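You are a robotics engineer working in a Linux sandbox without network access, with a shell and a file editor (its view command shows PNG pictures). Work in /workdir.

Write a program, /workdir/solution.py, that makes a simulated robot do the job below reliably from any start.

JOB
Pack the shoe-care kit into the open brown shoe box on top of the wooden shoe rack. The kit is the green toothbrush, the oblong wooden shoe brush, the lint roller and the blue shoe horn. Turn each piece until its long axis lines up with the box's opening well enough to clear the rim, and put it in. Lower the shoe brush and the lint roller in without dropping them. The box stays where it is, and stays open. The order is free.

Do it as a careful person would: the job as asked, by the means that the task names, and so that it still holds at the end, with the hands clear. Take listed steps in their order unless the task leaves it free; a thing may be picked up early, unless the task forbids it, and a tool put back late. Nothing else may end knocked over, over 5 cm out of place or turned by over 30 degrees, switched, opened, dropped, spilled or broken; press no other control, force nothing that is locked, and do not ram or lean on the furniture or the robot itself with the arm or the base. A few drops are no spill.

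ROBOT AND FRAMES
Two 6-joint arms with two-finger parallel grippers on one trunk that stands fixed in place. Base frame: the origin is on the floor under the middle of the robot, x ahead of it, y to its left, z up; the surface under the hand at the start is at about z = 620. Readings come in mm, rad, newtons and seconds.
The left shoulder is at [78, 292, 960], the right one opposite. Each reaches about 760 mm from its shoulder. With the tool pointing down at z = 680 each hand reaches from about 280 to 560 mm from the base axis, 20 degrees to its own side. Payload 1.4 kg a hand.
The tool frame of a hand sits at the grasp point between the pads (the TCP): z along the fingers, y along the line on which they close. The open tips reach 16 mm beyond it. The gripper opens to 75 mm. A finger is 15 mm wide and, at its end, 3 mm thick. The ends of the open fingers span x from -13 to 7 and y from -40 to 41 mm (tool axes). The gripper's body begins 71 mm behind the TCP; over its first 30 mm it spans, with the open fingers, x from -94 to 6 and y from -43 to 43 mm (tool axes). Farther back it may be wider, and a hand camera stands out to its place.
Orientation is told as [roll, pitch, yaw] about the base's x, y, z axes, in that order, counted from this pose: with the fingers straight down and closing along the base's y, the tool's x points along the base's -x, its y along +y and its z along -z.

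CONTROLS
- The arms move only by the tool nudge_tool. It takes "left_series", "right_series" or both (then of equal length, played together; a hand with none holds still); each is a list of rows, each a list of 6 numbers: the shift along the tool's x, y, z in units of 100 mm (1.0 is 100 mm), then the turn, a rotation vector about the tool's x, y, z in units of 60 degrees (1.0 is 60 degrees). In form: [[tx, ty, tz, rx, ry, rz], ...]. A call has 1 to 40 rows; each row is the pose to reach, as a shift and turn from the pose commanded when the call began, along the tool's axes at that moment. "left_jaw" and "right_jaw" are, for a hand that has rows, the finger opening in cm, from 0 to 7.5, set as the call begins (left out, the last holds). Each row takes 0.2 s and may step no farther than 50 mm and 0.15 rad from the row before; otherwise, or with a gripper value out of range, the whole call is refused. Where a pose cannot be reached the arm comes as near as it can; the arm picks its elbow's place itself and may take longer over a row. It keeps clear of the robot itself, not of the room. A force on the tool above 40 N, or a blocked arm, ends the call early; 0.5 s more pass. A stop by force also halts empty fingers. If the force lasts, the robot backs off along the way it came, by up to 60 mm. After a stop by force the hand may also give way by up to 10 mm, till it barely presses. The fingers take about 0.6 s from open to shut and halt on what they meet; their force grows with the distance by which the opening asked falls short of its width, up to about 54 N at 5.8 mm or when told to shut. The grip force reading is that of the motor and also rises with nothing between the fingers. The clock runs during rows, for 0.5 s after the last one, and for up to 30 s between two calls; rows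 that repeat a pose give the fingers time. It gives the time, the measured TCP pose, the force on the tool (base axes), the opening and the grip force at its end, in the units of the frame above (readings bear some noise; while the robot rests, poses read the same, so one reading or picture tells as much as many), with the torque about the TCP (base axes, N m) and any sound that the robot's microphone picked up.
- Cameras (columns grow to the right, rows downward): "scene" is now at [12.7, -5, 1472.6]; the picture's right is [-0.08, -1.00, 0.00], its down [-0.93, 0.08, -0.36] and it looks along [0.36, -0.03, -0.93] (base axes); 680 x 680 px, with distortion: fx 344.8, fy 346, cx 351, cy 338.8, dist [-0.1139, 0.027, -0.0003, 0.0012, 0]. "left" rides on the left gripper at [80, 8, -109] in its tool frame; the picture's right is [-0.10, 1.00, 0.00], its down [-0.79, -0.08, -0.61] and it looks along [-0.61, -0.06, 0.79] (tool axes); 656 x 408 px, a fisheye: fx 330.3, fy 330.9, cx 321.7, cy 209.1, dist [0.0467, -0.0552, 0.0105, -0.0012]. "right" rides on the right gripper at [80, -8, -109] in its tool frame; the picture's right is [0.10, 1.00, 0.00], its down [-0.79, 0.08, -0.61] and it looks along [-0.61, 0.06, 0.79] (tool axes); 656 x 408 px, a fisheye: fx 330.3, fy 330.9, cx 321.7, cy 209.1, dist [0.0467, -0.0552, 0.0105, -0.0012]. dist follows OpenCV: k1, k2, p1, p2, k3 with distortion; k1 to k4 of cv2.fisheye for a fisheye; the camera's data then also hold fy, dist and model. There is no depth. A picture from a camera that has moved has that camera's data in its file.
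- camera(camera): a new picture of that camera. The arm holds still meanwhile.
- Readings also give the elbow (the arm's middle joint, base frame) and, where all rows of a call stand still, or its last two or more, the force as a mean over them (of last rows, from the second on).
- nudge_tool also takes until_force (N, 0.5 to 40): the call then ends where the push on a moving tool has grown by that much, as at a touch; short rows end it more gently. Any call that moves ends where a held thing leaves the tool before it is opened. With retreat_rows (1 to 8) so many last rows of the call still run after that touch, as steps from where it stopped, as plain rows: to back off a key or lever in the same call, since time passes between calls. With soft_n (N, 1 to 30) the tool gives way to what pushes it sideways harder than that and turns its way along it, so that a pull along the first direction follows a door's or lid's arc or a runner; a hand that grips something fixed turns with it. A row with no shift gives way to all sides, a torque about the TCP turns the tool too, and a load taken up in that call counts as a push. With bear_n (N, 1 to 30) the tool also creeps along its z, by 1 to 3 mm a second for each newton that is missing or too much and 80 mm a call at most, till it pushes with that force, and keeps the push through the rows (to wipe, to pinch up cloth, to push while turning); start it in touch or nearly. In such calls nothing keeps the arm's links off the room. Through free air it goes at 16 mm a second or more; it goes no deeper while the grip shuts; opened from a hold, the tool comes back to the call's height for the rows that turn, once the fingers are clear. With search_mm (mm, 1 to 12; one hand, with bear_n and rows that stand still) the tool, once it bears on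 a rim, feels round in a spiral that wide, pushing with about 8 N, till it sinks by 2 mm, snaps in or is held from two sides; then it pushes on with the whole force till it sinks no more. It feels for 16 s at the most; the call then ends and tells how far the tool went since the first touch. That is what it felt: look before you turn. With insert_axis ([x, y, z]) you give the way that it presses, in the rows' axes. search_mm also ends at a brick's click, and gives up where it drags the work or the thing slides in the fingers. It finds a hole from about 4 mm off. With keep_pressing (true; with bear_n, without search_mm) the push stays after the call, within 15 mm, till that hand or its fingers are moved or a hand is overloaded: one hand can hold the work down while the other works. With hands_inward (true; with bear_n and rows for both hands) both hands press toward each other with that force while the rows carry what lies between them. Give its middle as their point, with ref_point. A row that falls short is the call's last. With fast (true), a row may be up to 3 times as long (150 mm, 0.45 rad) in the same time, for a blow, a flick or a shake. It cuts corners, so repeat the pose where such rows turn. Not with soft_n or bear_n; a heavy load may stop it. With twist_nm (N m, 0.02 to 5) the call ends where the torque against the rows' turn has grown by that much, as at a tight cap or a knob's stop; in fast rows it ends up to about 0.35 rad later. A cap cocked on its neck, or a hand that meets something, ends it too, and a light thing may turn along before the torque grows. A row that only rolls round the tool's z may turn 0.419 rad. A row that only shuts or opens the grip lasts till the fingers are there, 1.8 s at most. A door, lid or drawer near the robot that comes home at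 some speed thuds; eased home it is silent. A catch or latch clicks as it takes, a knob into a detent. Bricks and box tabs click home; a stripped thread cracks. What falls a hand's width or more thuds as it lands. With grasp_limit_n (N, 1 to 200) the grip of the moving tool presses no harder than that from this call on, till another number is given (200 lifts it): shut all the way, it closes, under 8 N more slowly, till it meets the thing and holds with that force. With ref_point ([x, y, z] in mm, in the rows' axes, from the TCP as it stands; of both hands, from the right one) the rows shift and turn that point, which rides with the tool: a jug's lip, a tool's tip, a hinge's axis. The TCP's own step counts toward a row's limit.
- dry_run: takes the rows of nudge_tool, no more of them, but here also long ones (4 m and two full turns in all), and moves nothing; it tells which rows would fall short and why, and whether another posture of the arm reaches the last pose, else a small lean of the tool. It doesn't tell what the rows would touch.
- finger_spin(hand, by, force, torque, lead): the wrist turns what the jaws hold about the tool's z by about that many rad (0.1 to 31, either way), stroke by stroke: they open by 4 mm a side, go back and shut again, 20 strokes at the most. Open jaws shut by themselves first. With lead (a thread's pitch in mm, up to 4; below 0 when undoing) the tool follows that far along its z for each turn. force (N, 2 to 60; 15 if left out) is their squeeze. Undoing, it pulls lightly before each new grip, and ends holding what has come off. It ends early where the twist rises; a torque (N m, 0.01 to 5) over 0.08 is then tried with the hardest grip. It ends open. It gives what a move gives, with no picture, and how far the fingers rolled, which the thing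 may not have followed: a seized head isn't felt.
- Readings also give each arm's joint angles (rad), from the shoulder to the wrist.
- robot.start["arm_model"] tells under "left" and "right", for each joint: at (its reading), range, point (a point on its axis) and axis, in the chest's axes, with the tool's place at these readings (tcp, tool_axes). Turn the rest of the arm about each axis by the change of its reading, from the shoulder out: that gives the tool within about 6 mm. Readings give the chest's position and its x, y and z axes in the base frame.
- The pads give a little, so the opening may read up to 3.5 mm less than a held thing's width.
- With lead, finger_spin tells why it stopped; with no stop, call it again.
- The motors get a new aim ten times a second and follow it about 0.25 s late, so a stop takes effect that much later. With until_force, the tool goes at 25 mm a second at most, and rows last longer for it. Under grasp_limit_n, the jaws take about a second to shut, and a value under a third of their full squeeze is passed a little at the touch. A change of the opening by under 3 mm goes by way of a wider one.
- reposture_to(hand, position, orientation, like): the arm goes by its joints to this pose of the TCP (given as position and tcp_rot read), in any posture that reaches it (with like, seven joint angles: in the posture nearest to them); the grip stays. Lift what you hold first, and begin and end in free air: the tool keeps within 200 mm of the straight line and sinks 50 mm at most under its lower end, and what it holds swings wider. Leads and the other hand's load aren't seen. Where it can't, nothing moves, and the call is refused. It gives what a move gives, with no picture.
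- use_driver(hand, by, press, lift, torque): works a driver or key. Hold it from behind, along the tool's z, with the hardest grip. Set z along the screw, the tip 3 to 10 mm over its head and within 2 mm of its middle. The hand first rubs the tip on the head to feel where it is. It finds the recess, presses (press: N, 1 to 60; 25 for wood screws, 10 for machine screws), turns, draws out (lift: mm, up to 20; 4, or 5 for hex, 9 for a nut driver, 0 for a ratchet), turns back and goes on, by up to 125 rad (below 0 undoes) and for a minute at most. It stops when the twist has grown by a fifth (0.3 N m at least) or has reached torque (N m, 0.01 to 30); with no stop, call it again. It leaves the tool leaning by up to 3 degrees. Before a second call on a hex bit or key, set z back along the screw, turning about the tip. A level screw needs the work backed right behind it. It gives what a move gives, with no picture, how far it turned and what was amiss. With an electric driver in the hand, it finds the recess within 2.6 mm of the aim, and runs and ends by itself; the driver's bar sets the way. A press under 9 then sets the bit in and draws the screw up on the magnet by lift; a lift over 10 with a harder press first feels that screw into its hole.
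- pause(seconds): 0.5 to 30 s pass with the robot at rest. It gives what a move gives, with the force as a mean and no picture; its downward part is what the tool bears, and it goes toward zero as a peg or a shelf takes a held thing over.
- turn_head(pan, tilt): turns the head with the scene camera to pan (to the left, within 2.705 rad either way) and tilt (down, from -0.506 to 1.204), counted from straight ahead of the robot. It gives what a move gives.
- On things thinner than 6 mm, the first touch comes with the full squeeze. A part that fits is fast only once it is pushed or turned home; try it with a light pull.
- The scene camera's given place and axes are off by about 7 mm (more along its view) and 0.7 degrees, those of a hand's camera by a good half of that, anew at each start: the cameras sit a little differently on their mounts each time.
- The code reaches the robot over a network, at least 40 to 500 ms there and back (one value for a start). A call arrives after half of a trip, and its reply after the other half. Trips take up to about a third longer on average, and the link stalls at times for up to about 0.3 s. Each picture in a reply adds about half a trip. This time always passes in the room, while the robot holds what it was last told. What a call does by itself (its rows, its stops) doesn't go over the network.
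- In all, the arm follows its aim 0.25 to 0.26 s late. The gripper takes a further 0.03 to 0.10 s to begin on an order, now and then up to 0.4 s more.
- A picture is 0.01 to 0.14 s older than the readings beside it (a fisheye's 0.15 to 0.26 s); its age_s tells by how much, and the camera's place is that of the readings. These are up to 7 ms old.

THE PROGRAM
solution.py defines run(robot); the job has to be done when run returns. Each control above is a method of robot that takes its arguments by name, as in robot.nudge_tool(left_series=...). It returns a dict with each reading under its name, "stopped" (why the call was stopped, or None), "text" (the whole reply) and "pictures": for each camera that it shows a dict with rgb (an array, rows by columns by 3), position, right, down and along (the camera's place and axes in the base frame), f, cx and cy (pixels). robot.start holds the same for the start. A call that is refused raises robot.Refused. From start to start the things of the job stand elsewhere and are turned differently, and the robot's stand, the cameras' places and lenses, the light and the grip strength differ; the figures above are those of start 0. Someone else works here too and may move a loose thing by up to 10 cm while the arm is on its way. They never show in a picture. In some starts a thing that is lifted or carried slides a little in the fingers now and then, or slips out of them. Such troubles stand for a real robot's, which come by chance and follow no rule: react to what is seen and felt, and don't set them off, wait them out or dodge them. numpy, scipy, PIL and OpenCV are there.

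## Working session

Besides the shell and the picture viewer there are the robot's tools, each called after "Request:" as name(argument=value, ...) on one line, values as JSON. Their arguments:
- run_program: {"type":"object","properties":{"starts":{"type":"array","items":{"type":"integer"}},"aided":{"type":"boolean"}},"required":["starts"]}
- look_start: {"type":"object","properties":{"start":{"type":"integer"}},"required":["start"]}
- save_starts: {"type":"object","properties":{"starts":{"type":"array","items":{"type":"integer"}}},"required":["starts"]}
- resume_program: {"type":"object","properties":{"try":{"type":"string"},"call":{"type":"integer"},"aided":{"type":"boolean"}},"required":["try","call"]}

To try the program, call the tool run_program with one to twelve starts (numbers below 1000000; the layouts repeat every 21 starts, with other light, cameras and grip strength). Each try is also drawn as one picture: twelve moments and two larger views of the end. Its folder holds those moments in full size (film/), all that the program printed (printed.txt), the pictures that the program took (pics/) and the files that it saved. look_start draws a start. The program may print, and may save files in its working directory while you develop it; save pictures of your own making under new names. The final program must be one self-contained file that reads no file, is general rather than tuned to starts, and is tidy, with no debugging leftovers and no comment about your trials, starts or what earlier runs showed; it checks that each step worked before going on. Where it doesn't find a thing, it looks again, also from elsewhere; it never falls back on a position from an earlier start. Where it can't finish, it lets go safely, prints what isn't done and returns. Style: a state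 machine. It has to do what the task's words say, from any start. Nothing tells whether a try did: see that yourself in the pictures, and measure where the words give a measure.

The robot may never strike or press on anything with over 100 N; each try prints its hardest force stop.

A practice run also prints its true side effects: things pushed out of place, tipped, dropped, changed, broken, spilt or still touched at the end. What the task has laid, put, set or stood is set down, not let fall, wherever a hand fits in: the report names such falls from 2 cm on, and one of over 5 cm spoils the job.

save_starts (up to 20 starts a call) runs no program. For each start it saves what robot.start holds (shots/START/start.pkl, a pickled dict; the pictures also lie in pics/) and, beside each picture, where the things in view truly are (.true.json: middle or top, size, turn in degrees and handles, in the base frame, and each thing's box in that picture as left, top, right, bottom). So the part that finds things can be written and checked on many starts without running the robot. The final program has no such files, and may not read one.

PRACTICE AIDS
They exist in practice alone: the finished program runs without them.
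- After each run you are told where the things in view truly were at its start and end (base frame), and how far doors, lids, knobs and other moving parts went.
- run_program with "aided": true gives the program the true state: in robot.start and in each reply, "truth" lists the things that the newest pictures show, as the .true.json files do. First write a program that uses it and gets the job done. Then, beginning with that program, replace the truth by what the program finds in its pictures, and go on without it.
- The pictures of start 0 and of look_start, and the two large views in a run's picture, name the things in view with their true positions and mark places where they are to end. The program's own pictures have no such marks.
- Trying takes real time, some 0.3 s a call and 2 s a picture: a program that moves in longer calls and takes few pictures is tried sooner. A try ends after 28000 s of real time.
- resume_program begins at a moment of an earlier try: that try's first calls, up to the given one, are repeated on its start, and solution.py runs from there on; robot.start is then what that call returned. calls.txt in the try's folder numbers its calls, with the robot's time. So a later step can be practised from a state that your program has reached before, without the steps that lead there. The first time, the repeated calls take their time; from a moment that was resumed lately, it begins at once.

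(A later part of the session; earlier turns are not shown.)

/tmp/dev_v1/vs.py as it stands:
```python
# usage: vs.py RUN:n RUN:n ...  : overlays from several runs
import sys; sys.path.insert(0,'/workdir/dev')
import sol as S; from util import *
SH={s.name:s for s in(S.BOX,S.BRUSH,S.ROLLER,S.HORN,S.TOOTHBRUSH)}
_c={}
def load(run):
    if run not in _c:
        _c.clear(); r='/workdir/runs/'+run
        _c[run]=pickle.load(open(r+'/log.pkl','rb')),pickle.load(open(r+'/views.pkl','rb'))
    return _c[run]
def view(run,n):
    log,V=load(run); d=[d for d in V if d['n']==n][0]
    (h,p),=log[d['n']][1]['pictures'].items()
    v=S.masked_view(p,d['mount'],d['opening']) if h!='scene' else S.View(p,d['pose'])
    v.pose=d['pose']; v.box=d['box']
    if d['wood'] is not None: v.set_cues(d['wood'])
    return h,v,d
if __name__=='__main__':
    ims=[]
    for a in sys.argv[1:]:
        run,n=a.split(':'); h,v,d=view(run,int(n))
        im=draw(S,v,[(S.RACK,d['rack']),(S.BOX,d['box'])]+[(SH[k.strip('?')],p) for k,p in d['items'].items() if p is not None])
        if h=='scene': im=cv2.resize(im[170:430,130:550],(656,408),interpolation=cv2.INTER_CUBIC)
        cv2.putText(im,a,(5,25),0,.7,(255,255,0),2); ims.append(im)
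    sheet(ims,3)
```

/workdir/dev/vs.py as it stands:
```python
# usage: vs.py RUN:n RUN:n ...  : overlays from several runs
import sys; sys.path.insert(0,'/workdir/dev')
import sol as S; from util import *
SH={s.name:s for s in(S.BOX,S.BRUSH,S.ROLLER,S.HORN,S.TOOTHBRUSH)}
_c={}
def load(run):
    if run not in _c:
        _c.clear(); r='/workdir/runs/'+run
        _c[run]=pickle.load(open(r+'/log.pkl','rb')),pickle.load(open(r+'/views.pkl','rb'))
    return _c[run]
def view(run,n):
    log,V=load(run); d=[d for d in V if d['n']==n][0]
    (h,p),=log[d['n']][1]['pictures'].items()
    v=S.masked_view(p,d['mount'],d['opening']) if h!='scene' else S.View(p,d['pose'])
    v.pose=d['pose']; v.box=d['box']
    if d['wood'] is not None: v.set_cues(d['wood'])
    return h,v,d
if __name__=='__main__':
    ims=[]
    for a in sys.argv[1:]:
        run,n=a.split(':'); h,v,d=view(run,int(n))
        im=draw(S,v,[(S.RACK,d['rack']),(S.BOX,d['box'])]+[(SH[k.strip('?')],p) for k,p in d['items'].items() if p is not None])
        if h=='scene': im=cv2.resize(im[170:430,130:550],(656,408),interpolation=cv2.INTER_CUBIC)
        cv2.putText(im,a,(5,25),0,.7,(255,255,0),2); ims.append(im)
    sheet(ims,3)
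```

```bash
cd /workdir; grep -v "learn\|jaw" runs/013_start34/trace.txt | awk '/INJECTED/{f=1} /APPROACH toothbrush/{f=0} f' | cut -c1-190 | head -150
```

```text
[37 t53]   INJECTED drop [380 -98 795   2  -4 -46]
[39 t56]   move r 1 [420  88 796  11  -7 -15] FAIL err [ -40.9 -185.    -1.3] sag [0. 0. 0.] w 0.0
[39 t56] The shoe horn has slipped out of the fingers.
[39 t56] BACK_OFF 
[40 t57] CHOOSE 
[40 t57] SEARCH 
[41 t60]   move r 2 [ 280 -410  960    0    0    0] ok err [ 0.2 -1.2 -4.5] sag [-0.3  1.2  4.6] w 75.0
[43 t61]   head rack [434  76 620  -1] 0.78 box [430  60 620   3] 0.75 truth [426.0, 55.0, 678.0] 3.0 tilt 0
[43 t61]   search shoe horn  [ 334 -111  628 -159] 0.87/1.00 truth [331.0, -118.0, 623.0] 20.0 tilt 175
[43 t61] CHOOSE 
[43 t61] APPROACH shoe horn r lane 0 strain 0.50 grip [ 10.   7. -20.  11.] spot [34. 32. 10. 13.  1.]
[45 t67]   move r 3 [ 308 -129  792   14  -16   20] ok err [1.5 2.4 2.3] sag [-1.7 -1.3  2.3] w 75.0
[46 t67]   view r sure rack 0.83/0.44 box 0.82/0.87 [429  61 620   2] truth [426.0, 55.0, 678.0] 3.0 tilt 0
[46 t67]   track shoe horn True [ 337 -110  628 -162] 0.68/0.74 truth [331.0, -118.0, 623.0] 20.0 tilt 175
[46 t67] DESCEND shoe horn r lane 0 strain 0.47 grip [  4.   7. -21.  11.] spot [32. 33.  4. 10.  0.]
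[48 t70]   move r 1 [ 315 -125  792   13  -17   16] ok err [-0.6 -2.  -0.8] sag [-1.1  0.7  3.1] w 58.9
[54 t77]   feel [ 315 -125  681   13  -17   16] ok err [-1.4  0.1  1.6] w 58.9
[55 t77]   view r sure rack 0.75/0.48 box 0.83/0.53 [429  61 620   2] truth [426.0, 55.0, 678.0] 3.0 tilt 0
[55 t77]   track shoe horn True [ 333 -111  628 -162] 0.56/0.92 truth [331.0, -118.0, 623.0] 20.0 tilt 175
[57 t80]   move r 1 [ 312 -125  676   13  -17   17] ok err [ 1.8  1.4 -0.6] sag [0.7 0.1 1.7] w 58.9
[60 t83]   feel [ 321 -118  649   13  -17   17] ok err [-0.3  0.1  0.4] w 58.9
[61 t83]   view r sure rack 0.72/0.43 box 0.78/0.40 [429  61 620   2] truth [426.0, 55.0, 678.0] 3.0 tilt 0
[61 t83]   track shoe horn True [ 328 -111  628 -161] 0.45/0.93 truth [331.0, -118.0, 623.0] 20.0 tilt 175
[64 t86]   feel [ 320 -116  619   14  -17   18] TOUCH err [-0.4 -1.4 22.3] w 58.9
[64 t86]   touch [ 320 -116  639   14  -17   18] height 2.3 err [-0.4 -1.4  2.3] press 7.5 w 58.9
[64 t86] GRIP 
[65 t87]    STOP stopped in row 1 (right hand): the force on the tool passed its limit at 40 N (the readings are from after the stop); the commanded pose is now the me [[-0.3, -0.1, 0.2], [0
[65 t87] LIFT 
[67 t92]   move r 1 [ 326 -117  794   14  -18   17] ok err [-2.  -0.6 -3.5] sag [ -0.9   2.  -10.5] w 26.5
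[68 t92]   view r sure rack 0.82/0.42 box 0.84/0.82 [428  61 620   2] truth [426.0, 55.0, 678.0] 3.0 tilt 0
[68 t92]   held shoe horn NONE change [0. 0. 0.] [0. 0. 0.] 0.10/0.42 [ 326 -116  782 -161] truth [332.0, -116.0, 623.0] 21.0 tilt 175
[68 t92] CARRY 
[69 t96]   move r 3 [444  96 793  10 -20   3] ok err [ 3.5 -0.1  5.1] sag [ -4.5   2.  -15.7] w 26.5
[70 t96]   view r sure rack 0.73/0.27 box 0.67/0.48 [428  62 620   2] truth [426.0, 55.0, 678.0] 3.0 tilt 0
[70 t96]   held shoe horn NONE change [0. 0. 0.] [0. 0. 0.] 0.02/0.41 [ 451   96  787 -175] truth [332.0, -116.0, 623.0] 21.0 tilt 175
[70 t96] LOWER shoe horn r lane 0 strain 0.22 grip [  4.   7. -21.  11.] spot [20. 37.  3.  9.  0.]
[71 t97]   move r 1 [444  97 793  10 -20   4] ok err [-1.3  0.6 -4.3] sag [ -3.3   1.4 -11.3] w 26.5
[76 t104]   feel [444  97 691  10 -20   4] ok err [0.4 0.6 3.6] w 26.5
[77 t104]   view r sure rack 0.00/0.00 box 0.72/0.17 [428  61 620   2] truth [426.0, 55.0, 678.0] 3.0 tilt 0
[77 t104]   held shoe horn NONE change [0. 0. 0.] [0. 0. 0.] 0.02/0.41 [ 448  100  685 -175] truth [332.0, -116.0, 623.0] 21.0 tilt 175
[80 t108]   move r 1 [444  97 683  10 -20   4] ok err [ 0.7 -0.2 -2.1] sag [ -3.5  -0.1 -12.6] w 26.5
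[82 t110]   feel [444  97 663  10 -20   4] ok err [-0.6  0.7  3.7] w 26.5
[89 t117]   feel [444  97 621  10 -20   4] TOUCH err [ 2.   1.7 24.4] w 26.5
[89 t117]   touch [444  97 641  10 -20   4] height 4.4 err [2.  1.7 4.4] press 10.7 w 26.5
[89 t117] RELEASE shoe horn r lane 0 strain 0.22 grip [  4.   7. -21.  11.] spot [20. 37.  3.  9.  0.]
[92 t121]   move r 1 [442  97 662  11 -20   3] ok err [-0.6 -2.2 -0.5] sag [ -2.9   2.1 -12. ] w 40.5
[93 t124]   move r 1 [441  94 802  10 -20   3] ok err [ 1.2 -0.6 -0.6] sag [ -4.1   2.7 -11.4] w 40.5
[93 t124] CONFIRM 
[95 t125]   view r sure rack 0.72/0.28 box 0.69/0.54 [428  62 620   2] truth [426.0, 55.0, 678.0] 3.0 tilt 0
[95 t125]   track shoe horn False [ 451  101  634 -175] 0.01/0.63 truth [332.0, -116.0, 623.0] 21.0 tilt 175
[95 t125]   search shoe horn inside [490 118 635  -6] 0.03/0.79 truth [332.0, -116.0, 623.0] 21.0 tilt 175
[95 t125] CHOOSE 
[95 t125] SEARCH 
[96 t129]   move r 2 [ 280 -410  960    0    0    0] ok err [-3.5  1.6 -0.8] sag [ -0.6   1.2 -10.6] w 75.0
[98 t130]   head rack [434  76 620  -1] 0.78 box [431  60 620   3] 0.75 truth [426.0, 55.0, 678.0] 3.0 tilt 0
[98 t130]   search shoe horn  [ 336 -108  628 -158] 0.87/1.00 truth [332.0, -116.0, 623.0] 21.0 tilt 175
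[98 t130] CHOOSE 
[98 t130] APPROACH shoe horn r lane 0 strain 0.53 grip [ 10.   8. -24.  11.] spot [33. 30. 13. 11. -1.]
[100 t137]   move r 3 [ 307 -128  792   15  -19   20] ok err [ 3.  -1.1  0.7] sag [ -3.6   2.3 -11.3] w 75.0
[101 t137]   view r sure rack 0.83/0.44 box 0.80/0.90 [429  60 620   2] truth [426.0, 55.0, 678.0] 3.0 tilt 0
[101 t137]   track shoe horn True [ 340 -108  628 -163] 0.68/0.69 truth [332.0, -116.0, 623.0] 21.0 tilt 175
[101 t137] DESCEND shoe horn r lane 0 strain 0.46 grip [  7.   7. -20.  11.] spot [29. 32.  4.  9.  0.]
[103 t140]   move r 1 [ 315 -123  792   13  -18   16] ok err [-0.6  0.3  1. ] sag [ -3.    1.9 -12.4] w 58.0
[109 t147]   feel [ 315 -123  681   13  -18   16] ok err [2.6 2.3 1. ] w 58.0
[110 t147]   view r sure rack 0.76/0.46 box 0.82/0.54 [429  60 620   2] truth [426.0, 55.0, 678.0] 3.0 tilt 0
[110 t147]   track shoe horn True [ 345 -108  628 -164] 0.58/0.95 truth [332.0, -116.0, 623.0] 21.0 tilt 175
[111 t148]   move r 1 [ 321 -122  676   12  -18   15] ok err [1.  0.6 0.2] sag [ -4.    1.4 -12.6] w 58.0
[114 t151]   feel [ 331 -115  649   12  -18   15] ok err [-1.1 -0.3  0.3] w 58.0
[115 t151]   view r sure rack 0.71/0.31 box 0.81/0.34 [429  61 620   2] truth [426.0, 55.0, 678.0] 3.0 tilt 0
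[115 t151]   track shoe horn False [ 345 -108  628 -164] 0.36/0.96 truth [332.0, -116.0, 623.0] 21.0 tilt 175
[115 t151]   search shoe horn  [ 336 -106  628 -159] 0.42/0.92 truth [332.0, -116.0, 623.0] 21.0 tilt 175
[119 t156]   feel [ 334 -113  619   12  -18   15] TOUCH err [-3.8 -1.8 21.6] w 57.8
[119 t156]   touch [ 334 -113  639   12  -18   15] height 1.6 err [-3.8 -1.8  1.6] press 8.8 w 57.8
[119 t156] GRIP 
[120 t158] LIFT 
[121 t159]    STOP stopped in row 4 (right hand): the held thing left the tool; the commanded pose is now the measured one [[-2.2, -1.1, -1.7], [-0.9, 0.0, -0.1]]
[121 t159]   move r 1 [ 333 -119  795   11  -17   14] FAIL err [  -1.6   -4.  -140.1] sag [0. 0. 0.] w 0.0
[121 t159] The shoe horn has slipped out of the fingers.
[121 t159] BACK_OFF 
[123 t162]   move r 1 [ 326 -126  670   11  -17   14] ok err [-1.9 -1.2 -2.2] sag [1.9 1.2 2.2] w 50.5
[124 t164]   move r 1 [ 324 -127  802   11  -16   14] ok err [1.8 0.5 0.9] sag [0.1 0.7 1.4] w 50.5
[125 t165] CHOOSE 
[125 t165] SEARCH 
[126 t168]   move r 2 [ 280 -410  960    0    0    0] ok err [-1.6  1.7 -0.2] sag [ 1.7 -1.   1.5] w 74.6
[128 t169]   head rack [434  76 620  -1] 0.78 box [431  60 620   3] 0.75 truth [426.0, 55.0, 678.0] 3.0 tilt 0
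[128 t169]   search shoe horn  [ 337 -104  628 -151] 0.90/0.92 truth [334.0, -111.0, 623.0] 28.0 tilt 175
[128 t169] CHOOSE 
[128 t169] APPROACH shoe horn r lane 0 strain 0.63 grip [ 11.   9. -28.  11.] spot [34. 28. 14. 10.  2.]
[130 t175]   move r 3 [ 307 -131  792   22  -21   27] ok err [ 0.8 -3.2 -1.8] sag [0.8 2.3 3.3] w 74.6
[131 t175]   view r sure rack 0.84/0.43 box 0.82/0.92 [429  61 620   2] truth [426.0, 55.0, 678.0] 3.0 tilt 0
[131 t175]   track shoe horn True [ 343 -102  628 -156] 0.66/0.71 truth [334.0, -111.0, 623.0] 28.0 tilt 175
[131 t175] DESCEND shoe horn r lane 0 strain 0.57 grip [ 14.   9. -26.  11.] spot [35. 27. 15.  9.  1.]
[133 t178]   move r 1 [ 309 -127  792   18  -20   22] ok err [0.1 1.1 0.7] sag [0.8 1.1 2.6] w 57.5
[139 t185]   feel [ 309 -127  679   18  -20   22] ok err [-0.6  0.6  0.8] w 57.5
[140 t185]   view r sure rack 0.76/0.47 box 0.83/0.50 [429  61 620   2] truth [426.0, 55.0, 678.0] 3.0 tilt 0
[140 t185]   track shoe horn False [ 343 -102  628 -156] 0.10/1.00 truth [380.0, -140.0, 623.0] 31.0 tilt 175
[140 t185]   search shoe horn  [ 377 -132  628 -150] 0.67/0.81 truth [380.0, -140.0, 623.0] 31.0 tilt 175
[140 t185] BACK_OFF 
[142 t189]   move r 1 [ 303 -130  695   18  -20   22] ok err [-1.   1.   0.7] sag [1.8 0.1 1.9] w 57.5
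[143 t191]   move r 1 [ 302 -129  802   18  -20   22] ok err [ 2.  -0.1  1.9] sag [-0.2  0.2 -0.1] w 57.5
[145 t192]   view r sure rack 0.84/0.44 box 0.82/0.92 [429  61 620   2] truth [426.0, 55.0, 678.0] 3.0 tilt 0
[145 t192]   track shoe horn True [ 372 -136  628 -150] 0.77/0.78 truth [380.0, -140.0, 623.0] 31.0 tilt 175
[145 t192] CHOOSE 
[145 t192] APPROACH shoe horn r lane 0 strain 0.34 grip [ -4.   3. -15.  11.] spot [ 20.  30. -13.  12.   0.]
[147 t196]   move r 1 [ 363 -145  792   11  -12   30] ok err [-1.1 -0.6 -2.3] sag [1.  0.9 2.3] w 74.6
[148 t196]   view r sure rack 0.83/0.26 box 0.84/0.83 [429  61 620   2] truth [426.0, 55.0, 678.0] 3.0 tilt 0
[148 t196]   track shoe horn True [ 376 -136  628 -151] 0.76/0.75 truth [380.0, -140.0, 623.0] 31.0 tilt 175
[148 t196] DESCEND shoe horn r lane 0 strain 0.33 grip [ -4.   3. -14.  12.] spot [ 13.  30. -19.  11.  -0.]
[150 t199]   move r 1 [ 369 -143  792   10  -10   29] ok err [ 0.7 -0.5 -0. ] sag [0.2 1.4 2.3] w 62.6
[156 t206]   feel [ 369 -143  682   10  -10   29] ok err [-0.1  0.5  0.7] w 62.6
[157 t206]   view r sure rack 0.80/0.24 box 0.88/0.34 [429  62 620   2] truth [426.0, 55.0, 678.0] 3.0 tilt 0
[157 t206]   track shoe horn True [ 381 -132  628 -150] 0.58/0.91 truth [380.0, -140.0, 623.0] 31.0 tilt 175
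[158 t207]   move r 1 [ 375 -139  677   10  -10   29] ok err [-2.6 -0.   0.3] sag [2.8 1.4 2. ] w 62.6
[161 t210]   feel [ 381 -134  648   10  -10   29] ok err [2.2 1.  0.3] w 62.6
[162 t210]   view r sure rack 0.79/0.18 box 0.84/0.21 [427  63 620   2] truth [426.0, 55.0, 678.0] 3.0 tilt 0
[162 t210]   track shoe horn False [ 381 -132  628 -150] 0.37/0.88 truth [380.0, -140.0, 623.0] 31.0 tilt 175
[162 t210]   search shoe horn  [ 388 -130  628 -153] 0.45/0.91 truth [380.0, -140.0, 623.0] 31.0 tilt 175
[166 t215]   feel [ 382 -133  618   10  -10   29] TOUCH err [ 2.  -0.1 21.9] w 62.4
[166 t215]   touch [ 382 -133  638   10  -10   29] height 1.9 err [ 2.  -0.1  1.9] press 8.9 w 62.4
[166 t215] GRIP 
[167 t217] BACK_OFF 
[169 t220]   move r 1 [ 381 -118  666   13   -9   29] ok err [-0.3  2.1 -0.7] sag [ 3.2 -0.7  2.7] w 53.1
[170 t223]   move r 1 [ 380 -115  802   13   -8   30] ok err [2.1 0.2 0.4] sag [ 1.1 -0.9  2.2] w 53.1
[172 t224]   view r sure rack 0.69/0.35 box 0.80/0.89 [428  62 620   2] truth [426.0, 55.0, 678.0] 3.0 tilt 0
[172 t224]   track shoe horn True [ 382 -138  628 -150] 0.77/0.61 truth [385.0, -142.0, 623.0] 31.0 tilt 175
[172 t224] CHOOSE 
[283 t366]   INJECTED weak [373 394 738  -1   1  75]
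[286 t370]   move l 1 [374 394 809   0   1  75] ok err [-2.3 -1.7 -2.8] sag [0.2 1.5 2.3] w 49.1
[287 t370]   view l sure rack 0.71/0.33 box 0.00/0.00 [428  61 620   2] truth [426.0, 55.0, 678.0] 3.0 tilt 0
[287 t370]   held shoe brush  change [ 4.6  0.2 -3.1] [-0.  -0.6 -0.7] 0.85/0.39 [367 379 799  76] truth [364.0, 376.0, 795.0] 76.0 tilt 1
[287 t370] CARRY 
[288 t375]   move l 2 [422  44 807  -2   1   2] ok err [-1.2  1.7  1.4] sag [ 1.3 -0.1  0.9] w 49.1
[289 t375]   view l sure rack 0.86/0.42 box 0.64/0.33 [428  61 620   2] truth [426.0, 55.0, 678.0] 3.0 tilt 0
[289 t375]   held shoe brush  change [-0.3 -0.  -0.6] [-0.   1.2  0.2] 0.87/0.38 [407  47 797   2] truth [407.0, 41.0, 794.0] 2.0 tilt 3
[289 t375] LOWER shoe brush l lane 0 strain 0.07 grip [ 9.  0.  0. 12.] spot [-20. -17.   0.  -2.  -0.]
[290 t376]   move l 1 [422  45 806  -2  -1   2] ok err [ 1.2  0.4 -2.3] sag [ 0.1 -0.5  3.1] w 49.1
[296 t384]   feel [422  45 702  -2  -1   2] ok err [-1.3  1.1  0.6] w 49.1
[297 t384]   view l sure rack 0.82/0.22 box 0.64/0.23 [428  61 620   2] truth [426.0, 55.0, 678.0] 3.0 tilt 0
[297 t384]   held shoe brush  change [-0.  -0.3 -1.8] [ 0.  -1.8  0.7] 0.89/0.34 [407  45 697   2] truth [406.0, 39.0, 693.0] 3.0 tilt 3
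[298 t385]   move l 1 [423  44 693  -1   0   3] ok err [-0.  -0.7  2. ] sag [0.2 0.3 1.1] w 49.1
[300 t388]   feel [423  44 673  -1   0   3] ok err [ 2.7 -2.3  1. ] w 49.1
[306 t394]   feel [423  44 631  -1   0   3] TOUCH err [ 0.8 -1.2 24.1] w 49.1
[306 t394]   touch [423  44 651  -1   0   3] height 4.1 err [ 0.8 -1.2  4.1] press 9.7 w 49.1
[306 t394] RELEASE shoe brush l lane 0 strain 0.12 grip [ 9.  0.  0. 12.] spot [-20. -17.   1.  -1.  -1.]
[309 t397]   move l 1 [424  43 672  -2   0   3] ok err [-1.2  0.9  0.1] sag [ 1.4 -0.6  1. ] w 63.1
[310 t400]   move l 1 [423  44 802  -2   0   3] ok err [ 1.7 -0.1 -0.1] sag [-0.3 -0.5  1.1] w 63.1
[310 t400] CONFIRM 
[312 t401]   view l sure rack 0.86/0.40 box 0.67/0.35 [428  62 620   2] truth [426.0, 55.0, 678.0] 3.0 tilt 0
[312 t401]   track shoe brush True [411  43 651   3] 0.88/0.81 truth [409.0, 37.0, 645.0] 3.0 tilt 0
[312 t401] CHOOSE 
```

View /workdir/runs/013_start34/film.png

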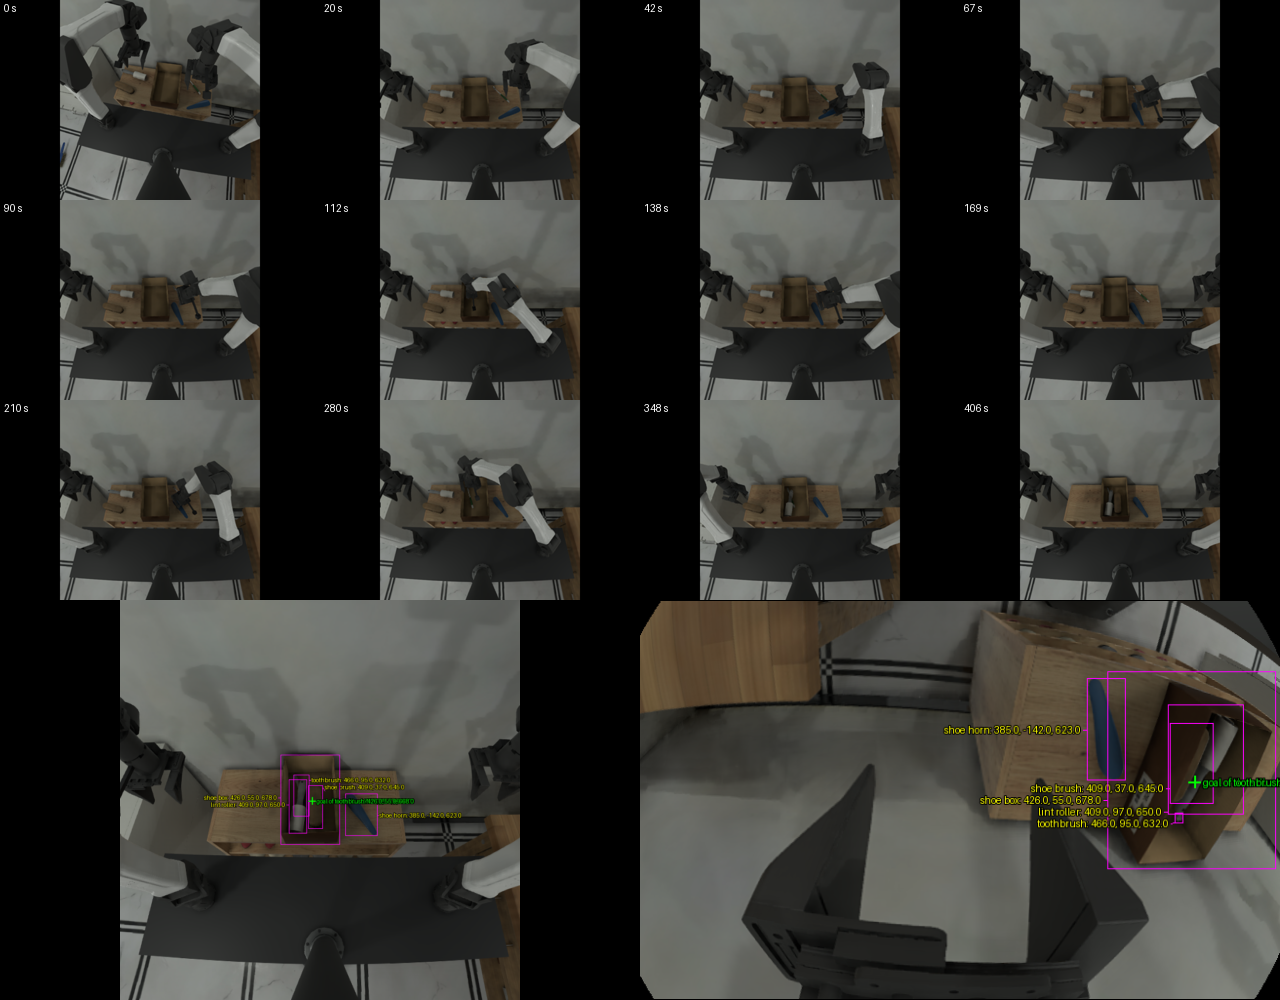

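```bash
cd /workdir/dev; python vs.py 013_start30:176 013_start30:178 013_start30:186 013_start30:188 013_start30:240 013_start34:61 013_start34:68 013_start23:227; grep "STOP" ../runs/013*/trace.txt | cut -c1-250;  grep -A8 "INJECTED weak" ../runs/013*/trace.txt | grep "held" | cut -c1-200; grep -h "search shoe brush\|search lint" ../runs/013*/trace.txt | cut -c1-150 | awk '$1!="[4"' | head -70
```

```text
../runs/013_start34/trace.txt:[65 t87]    STOP stopped in row 1 (right hand): the force on the tool passed its limit at 40 N (the readings are from after the stop); the commanded pose is now the me [[-0.3, -0.1, 0.2], [0.2, -0.2, 0.3]]
../runs/013_start34/trace.txt:[121 t159]    STOP stopped in row 4 (right hand): the held thing left the tool; the commanded pose is now the measured one [[-2.2, -1.1, -1.7], [-0.9, 0.0, -0.1]]
../runs/013_start24/trace.txt-[137 t185]   held lint roller  change [0.1 0.7 8.4] [  0.2 -13.3   1.4] 0.86/0.36 [481  31 799  86] truth [474.0, 35.0, 793.0] 87.0 tilt 34
../runs/013_start32/trace.txt-[118 t176]   held lint roller NONE change [0. 0. 0.] [0. 0. 0.] 0.19/0.43 [501 307 797 -89] truth [508.0, 309.0, 778.0] -92.0 tilt 19
../runs/013_start34/trace.txt-[287 t370]   held shoe brush  change [ 4.6  0.2 -3.1] [-0.  -0.6 -0.7] 0.85/0.39 [367 379 799  76] truth [364.0, 376.0, 795.0] 76.0 tilt 1
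../runs/013_start35/trace.txt-[184 t245]   held lint roller  change [ 7.1 -0.3 16.2] [-0.1 20.5  0.9] 0.63/0.30 [492 256 780 -77] truth [484.0, 240.0, 786.0] -80.0 tilt 11
[122 t164]   search lint roller  [ 271 -381  646 -108] 0.26/1.00 truth [461.0, -134.0, 650.0] -2.0 tilt 18
[122 t164]   search lint roller inside [ 464 -133  648   -1] 0.86/1.00 truth [461.0, -134.0, 650.0] -2.0 tilt 18
[170 t224]   search lint roller  [597 342 646 166] 0.24/1.00 truth [461.0, -134.0, 650.0] -2.0 tilt 18
[170 t224]   search shoe brush  [ 494 -203  641  173] 0.65/0.44 truth [388.0, -70.0, 651.0] 178.0 tilt 8
[201 t312]   search lint roller inside [487  38 650  89] 0.77/0.65 truth [496.0, 36.0, 650.0] 89.0 tilt 36
[228 t358]   search shoe brush  [283  21 641  87] 0.46/1.00 truth [431.0, 68.0, 655.0] -81.0 tilt 20
[228 t358]   search shoe brush inside [434  68 648  98] 0.67/1.00 truth [431.0, 68.0, 655.0] -81.0 tilt 20
[230 t365]   search lint roller  [582 389 646 165] 0.17/1.00 truth [496.0, 36.0, 650.0] 89.0 tilt 36
[230 t365]   search shoe brush  [ 435 -180  641   -1] 0.59/0.57 truth [431.0, 68.0, 655.0] -81.0 tilt 20
[204 t268]   search lint roller  [608 392 646 165] 0.23/1.00 truth [480.0, 37.0, 650.0] 86.0 tilt 18
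[204 t268]   search shoe brush  [297   0 641  88] 0.49/1.00 truth [423.0, 17.0, 656.0] -92.0 tilt 6
[218 t321]   search lint roller inside [456  40 652  -1] 0.06/0.70 truth [413.0, -45.0, 651.0] 172.0 tilt 126
[221 t327]   search lint roller  [591 389 646 166] 0.23/1.00 truth [413.0, -45.0, 651.0] 172.0 tilt 126
[221 t327]   search lint roller inside [410 -47 654 171] 0.85/0.88 truth [413.0, -45.0, 651.0] 172.0 tilt 126
[265 t391]   search shoe brush inside [466  31 646 161] 0.42/0.66 truth [461.0, 33.0, 648.0] 163.0 tilt 7
[268 t398]   search shoe brush  [ 489 -157  641   -1] 0.61/0.76 truth [461.0, 33.0, 648.0] 163.0 tilt 7
[268 t398]   search shoe brush inside [475  26 645 164] 0.57/1.00 truth [461.0, 33.0, 648.0] 163.0 tilt 7
[270 t404]   search lint roller  [459 392 646  12] 0.28/1.00 truth [413.0, -45.0, 651.0] 172.0 tilt 126
[270 t404]   search shoe brush  [ 491 -156  641   -1] 0.62/0.77 truth [461.0, 33.0, 648.0] 163.0 tilt 7
[266 t399]   search lint roller  [595 402 646 166] 0.24/1.00 truth [466.0, -3.0, 655.0] -82.0 tilt 5
[266 t399]   search shoe brush  [289  -7 641  88] 0.48/1.00 truth [417.0, -3.0, 648.0] 93.0 tilt 8
[124 t182]   search lint roller  [532 308 646 -95] 0.80/1.00 truth [540.0, 302.0, 646.0] -96.0 tilt 0
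[221 t317]   search lint roller  [585 391 646 165] 0.19/1.00 truth [441.0, 15.0, 650.0] -13.0 tilt 36
[221 t317]   search shoe brush  [331 -66 641 169] 0.59/0.99 truth [432.0, 70.0, 652.0] -4.0 tilt 10
[240 t417]   search shoe brush  [ 490 -110  641    6] 0.66/0.74 truth [417.0, 66.0, 652.0] 0.0 tilt 81
[240 t417]   search shoe brush inside [417 -41 649  10] 0.49/1.00 truth [417.0, 66.0, 652.0] 0.0 tilt 81
[242 t426]   search shoe brush  [ 497 -110  641    7] 0.67/0.76 truth [417.0, 66.0, 652.0] 0.0 tilt 81
[190 t278]   search lint roller  [627 392 646 167] 0.19/1.00 truth [448.0, -29.0, 650.0] -178.0 tilt 0
[190 t278]   search shoe brush  [ 389 -104  641  174] 0.59/1.00 truth [421.0, 53.0, 659.0] -25.0 tilt 3
[198 t261]   search lint roller  [632 405 646 167] 0.22/1.00 truth [484.0, 51.0, 650.0] 8.0 tilt 0
[198 t261]   search shoe brush  [ 391 -116  641   -1] 0.61/1.00 truth [474.0, -18.0, 659.0] 1.0 tilt 6
[315 t405]   search lint roller  [ 272 -275  646 -108] 0.25/0.94 truth [409.0, 97.0, 650.0] 176.0 tilt 0
[315 t405]   search shoe brush  [495 -73 641  -2] 0.55/0.84 truth [409.0, 37.0, 645.0] 3.0 tilt 0
[260 t340]   search lint roller  [603 399 646 167] 0.21/1.00 truth [472.0, 36.0, 650.0] -2.0 tilt 36
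[260 t340]   search shoe brush  [ 509 -152  641  175] 0.57/0.91 truth [399.0, -44.0, 654.0] -169.0 tilt 7
[238 t339]   search shoe brush  [333 316 641  94] 0.77/1.00 truth [328.0, 309.0, 641.0] 94.0 tilt 0
[285 t406]   search lint roller  [ 594 -343  646 -165] 0.17/1.00 truth [456.0, 72.0, 650.0] -12.0 tilt 36
[285 t406]   search shoe brush  [ 362 -114  641  174] 0.61/1.00 truth [362.0, -15.0, 651.0] -3.0 tilt 16Traceback (most recent call last):
  File "/workdir/dev/vs.py", line 21, in <module>
    run,n=a.split(':'); h,v,d=view(run,int(n))
                              ~~~~^^^^^^^^^^^^
  File "/workdir/dev/vs.py", line 12, in view
    log,V=load(run); d=[d for d in V if d['n']==n][0]
                       ~~~~~~~~~~~~~~~~~~~~~~~~~~~^^^
IndexError: list index out of range
```

View /tmp/a.png

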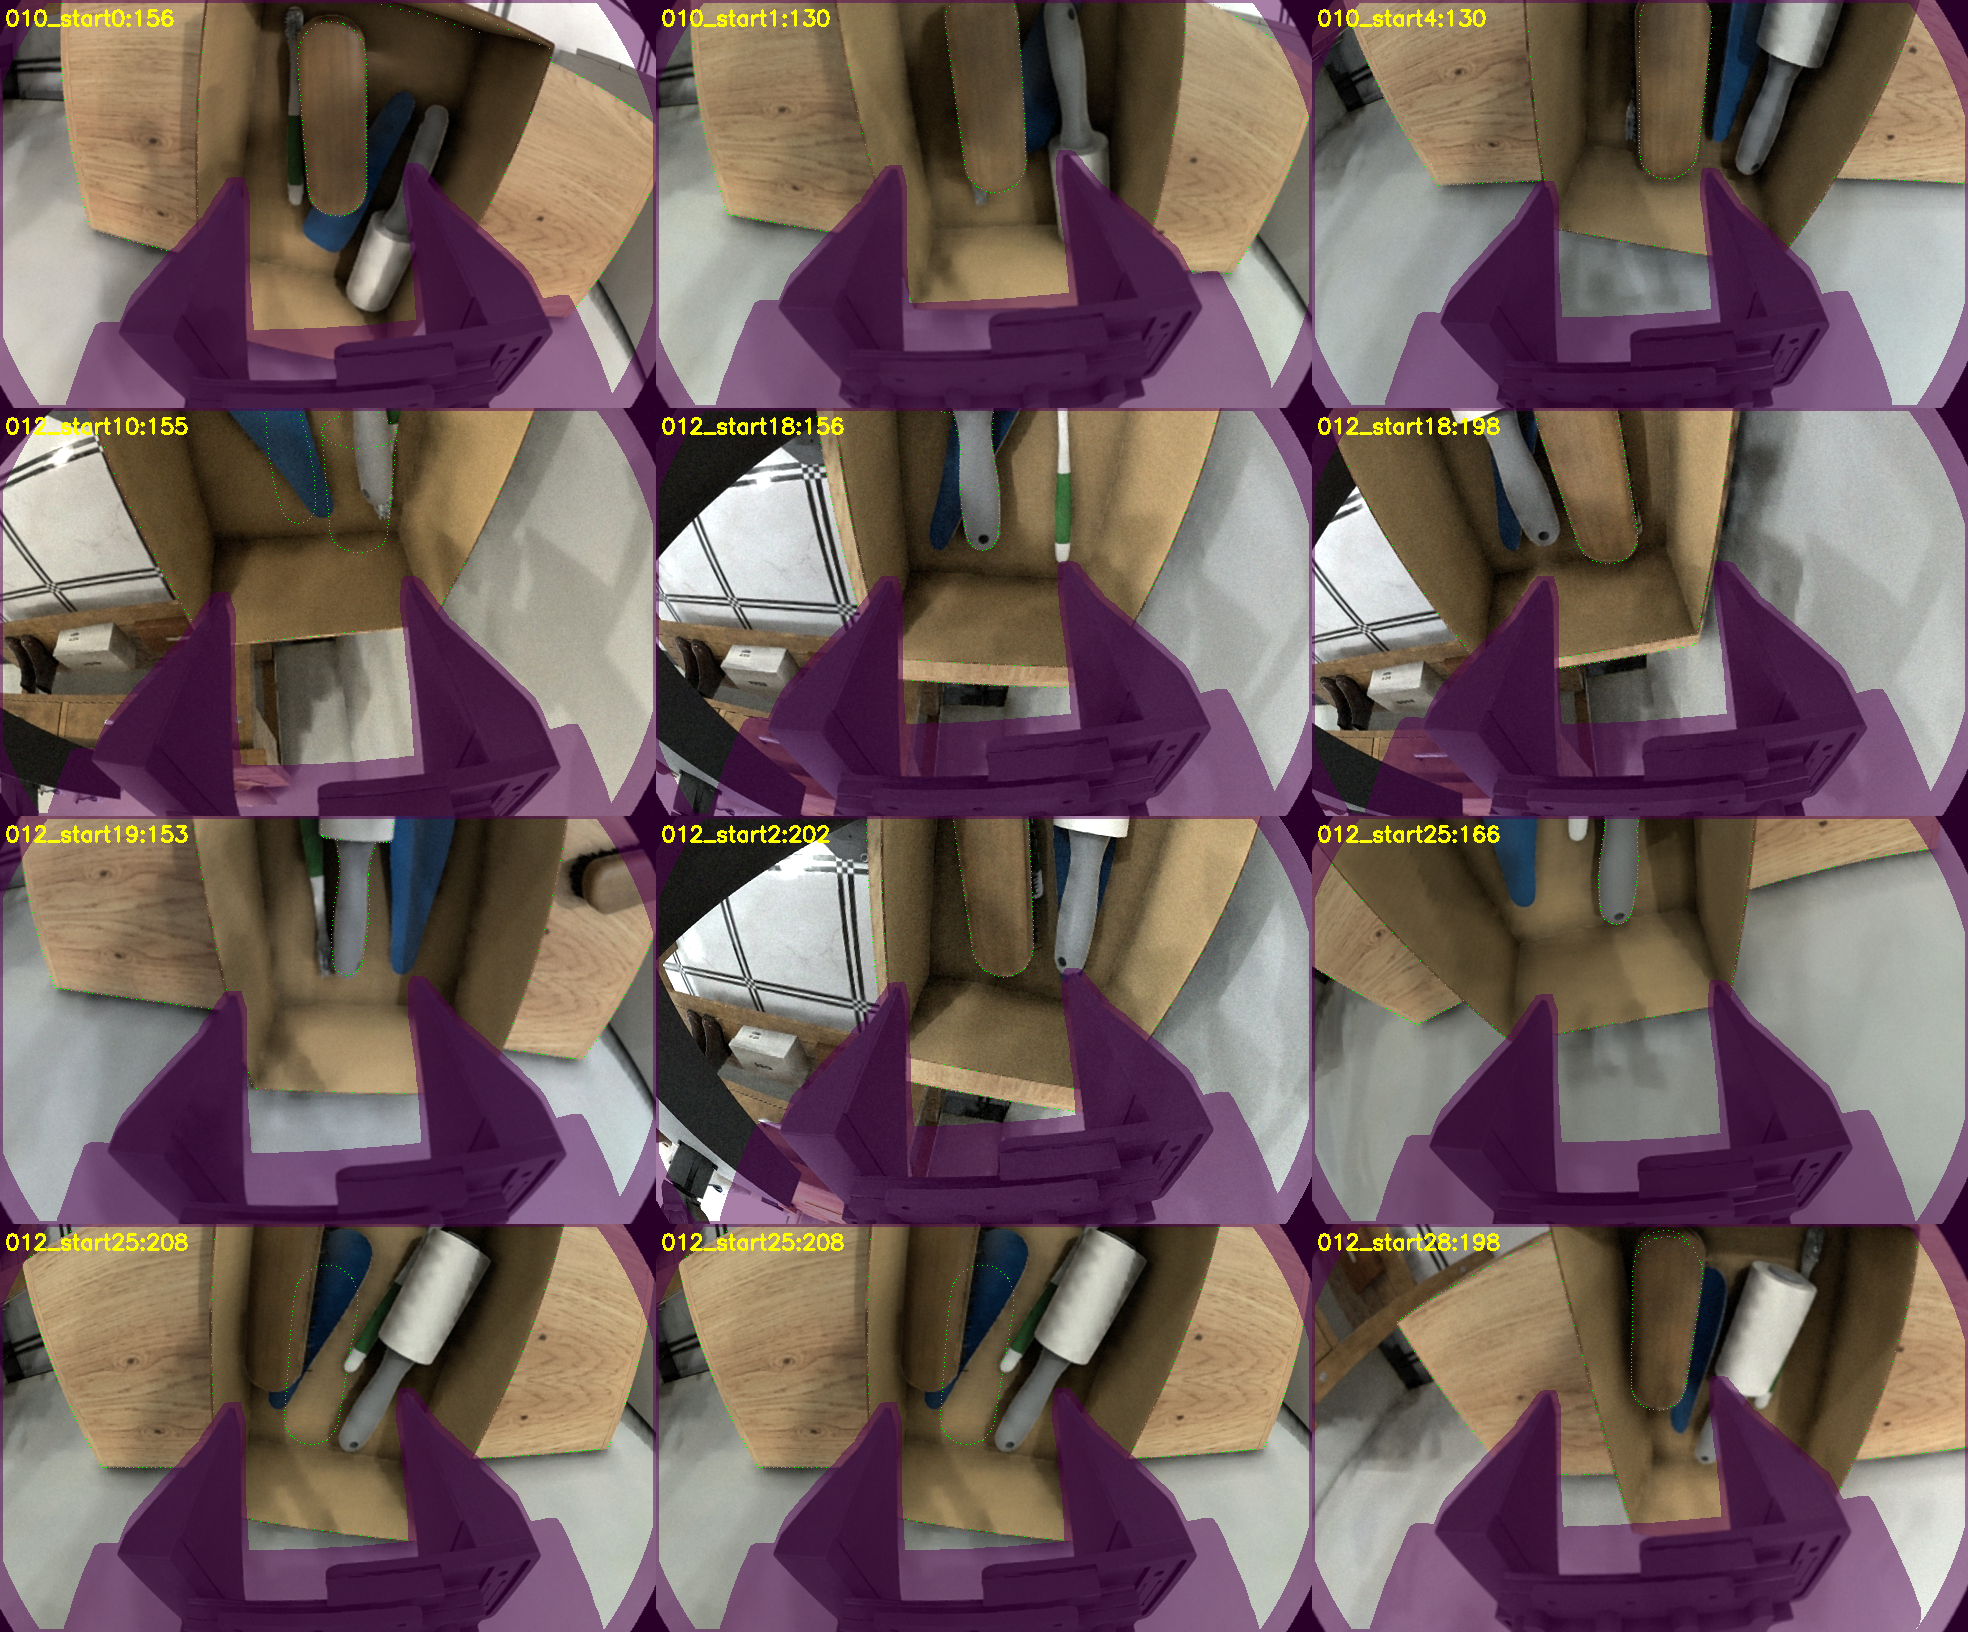

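```bash
cd /workdir/dev; python vs.py 013_start30:176 013_start30:178 013_start30:186 013_start30:240 013_start21:170 013_start26:270 013_start32:118 013_start35:184 013_start24:137; grep "held lint" ../runs/013_start3[25]/trace.txt | cut -c1-200
```

```text
../runs/013_start32/trace.txt:[118 t176]   held lint roller NONE change [0. 0. 0.] [0. 0. 0.] 0.19/0.43 [501 307 797 -89] truth [508.0, 309.0, 778.0] -92.0 tilt 19
../runs/013_start32/trace.txt:[120 t182]   held lint roller  change [ 3.8  2.  12.4] [  0.3 -17.7   2.1] 0.63/0.41 [ 461   15  790 -179] truth [467.0, 11.0, 783.0] -180.0 tilt 24
../runs/013_start32/trace.txt:[128 t192]   held lint roller  change [ 0.6  0.1 -0.2] [-0.1  1.   0.5] 0.65/0.41 [ 432   -2  699 -176] truth [438.0, -10.0, 693.0] -175.0 tilt 23
../runs/013_start35/trace.txt:[184 t245]   held lint roller  change [ 7.1 -0.3 16.2] [-0.1 20.5  0.9] 0.63/0.30 [492 256 780 -77] truth [484.0, 240.0, 786.0] -80.0 tilt 11
../runs/013_start35/trace.txt:[186 t250]   held lint roller  change [ 1.4 -0.4 -0.9] [0.  1.1 0.5] 0.66/0.30 [482  25 811   6] truth [477.0, 19.0, 820.0] 4.0 tilt 2
../runs/013_start35/trace.txt:[194 t258]   held lint roller  change [-0.3 -0.3 -0.2] [-0.  -0.3  0.2] 0.70/0.28 [478  21 708   6] truth [473.0, 15.0, 717.0] 3.0 tilt 4
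```

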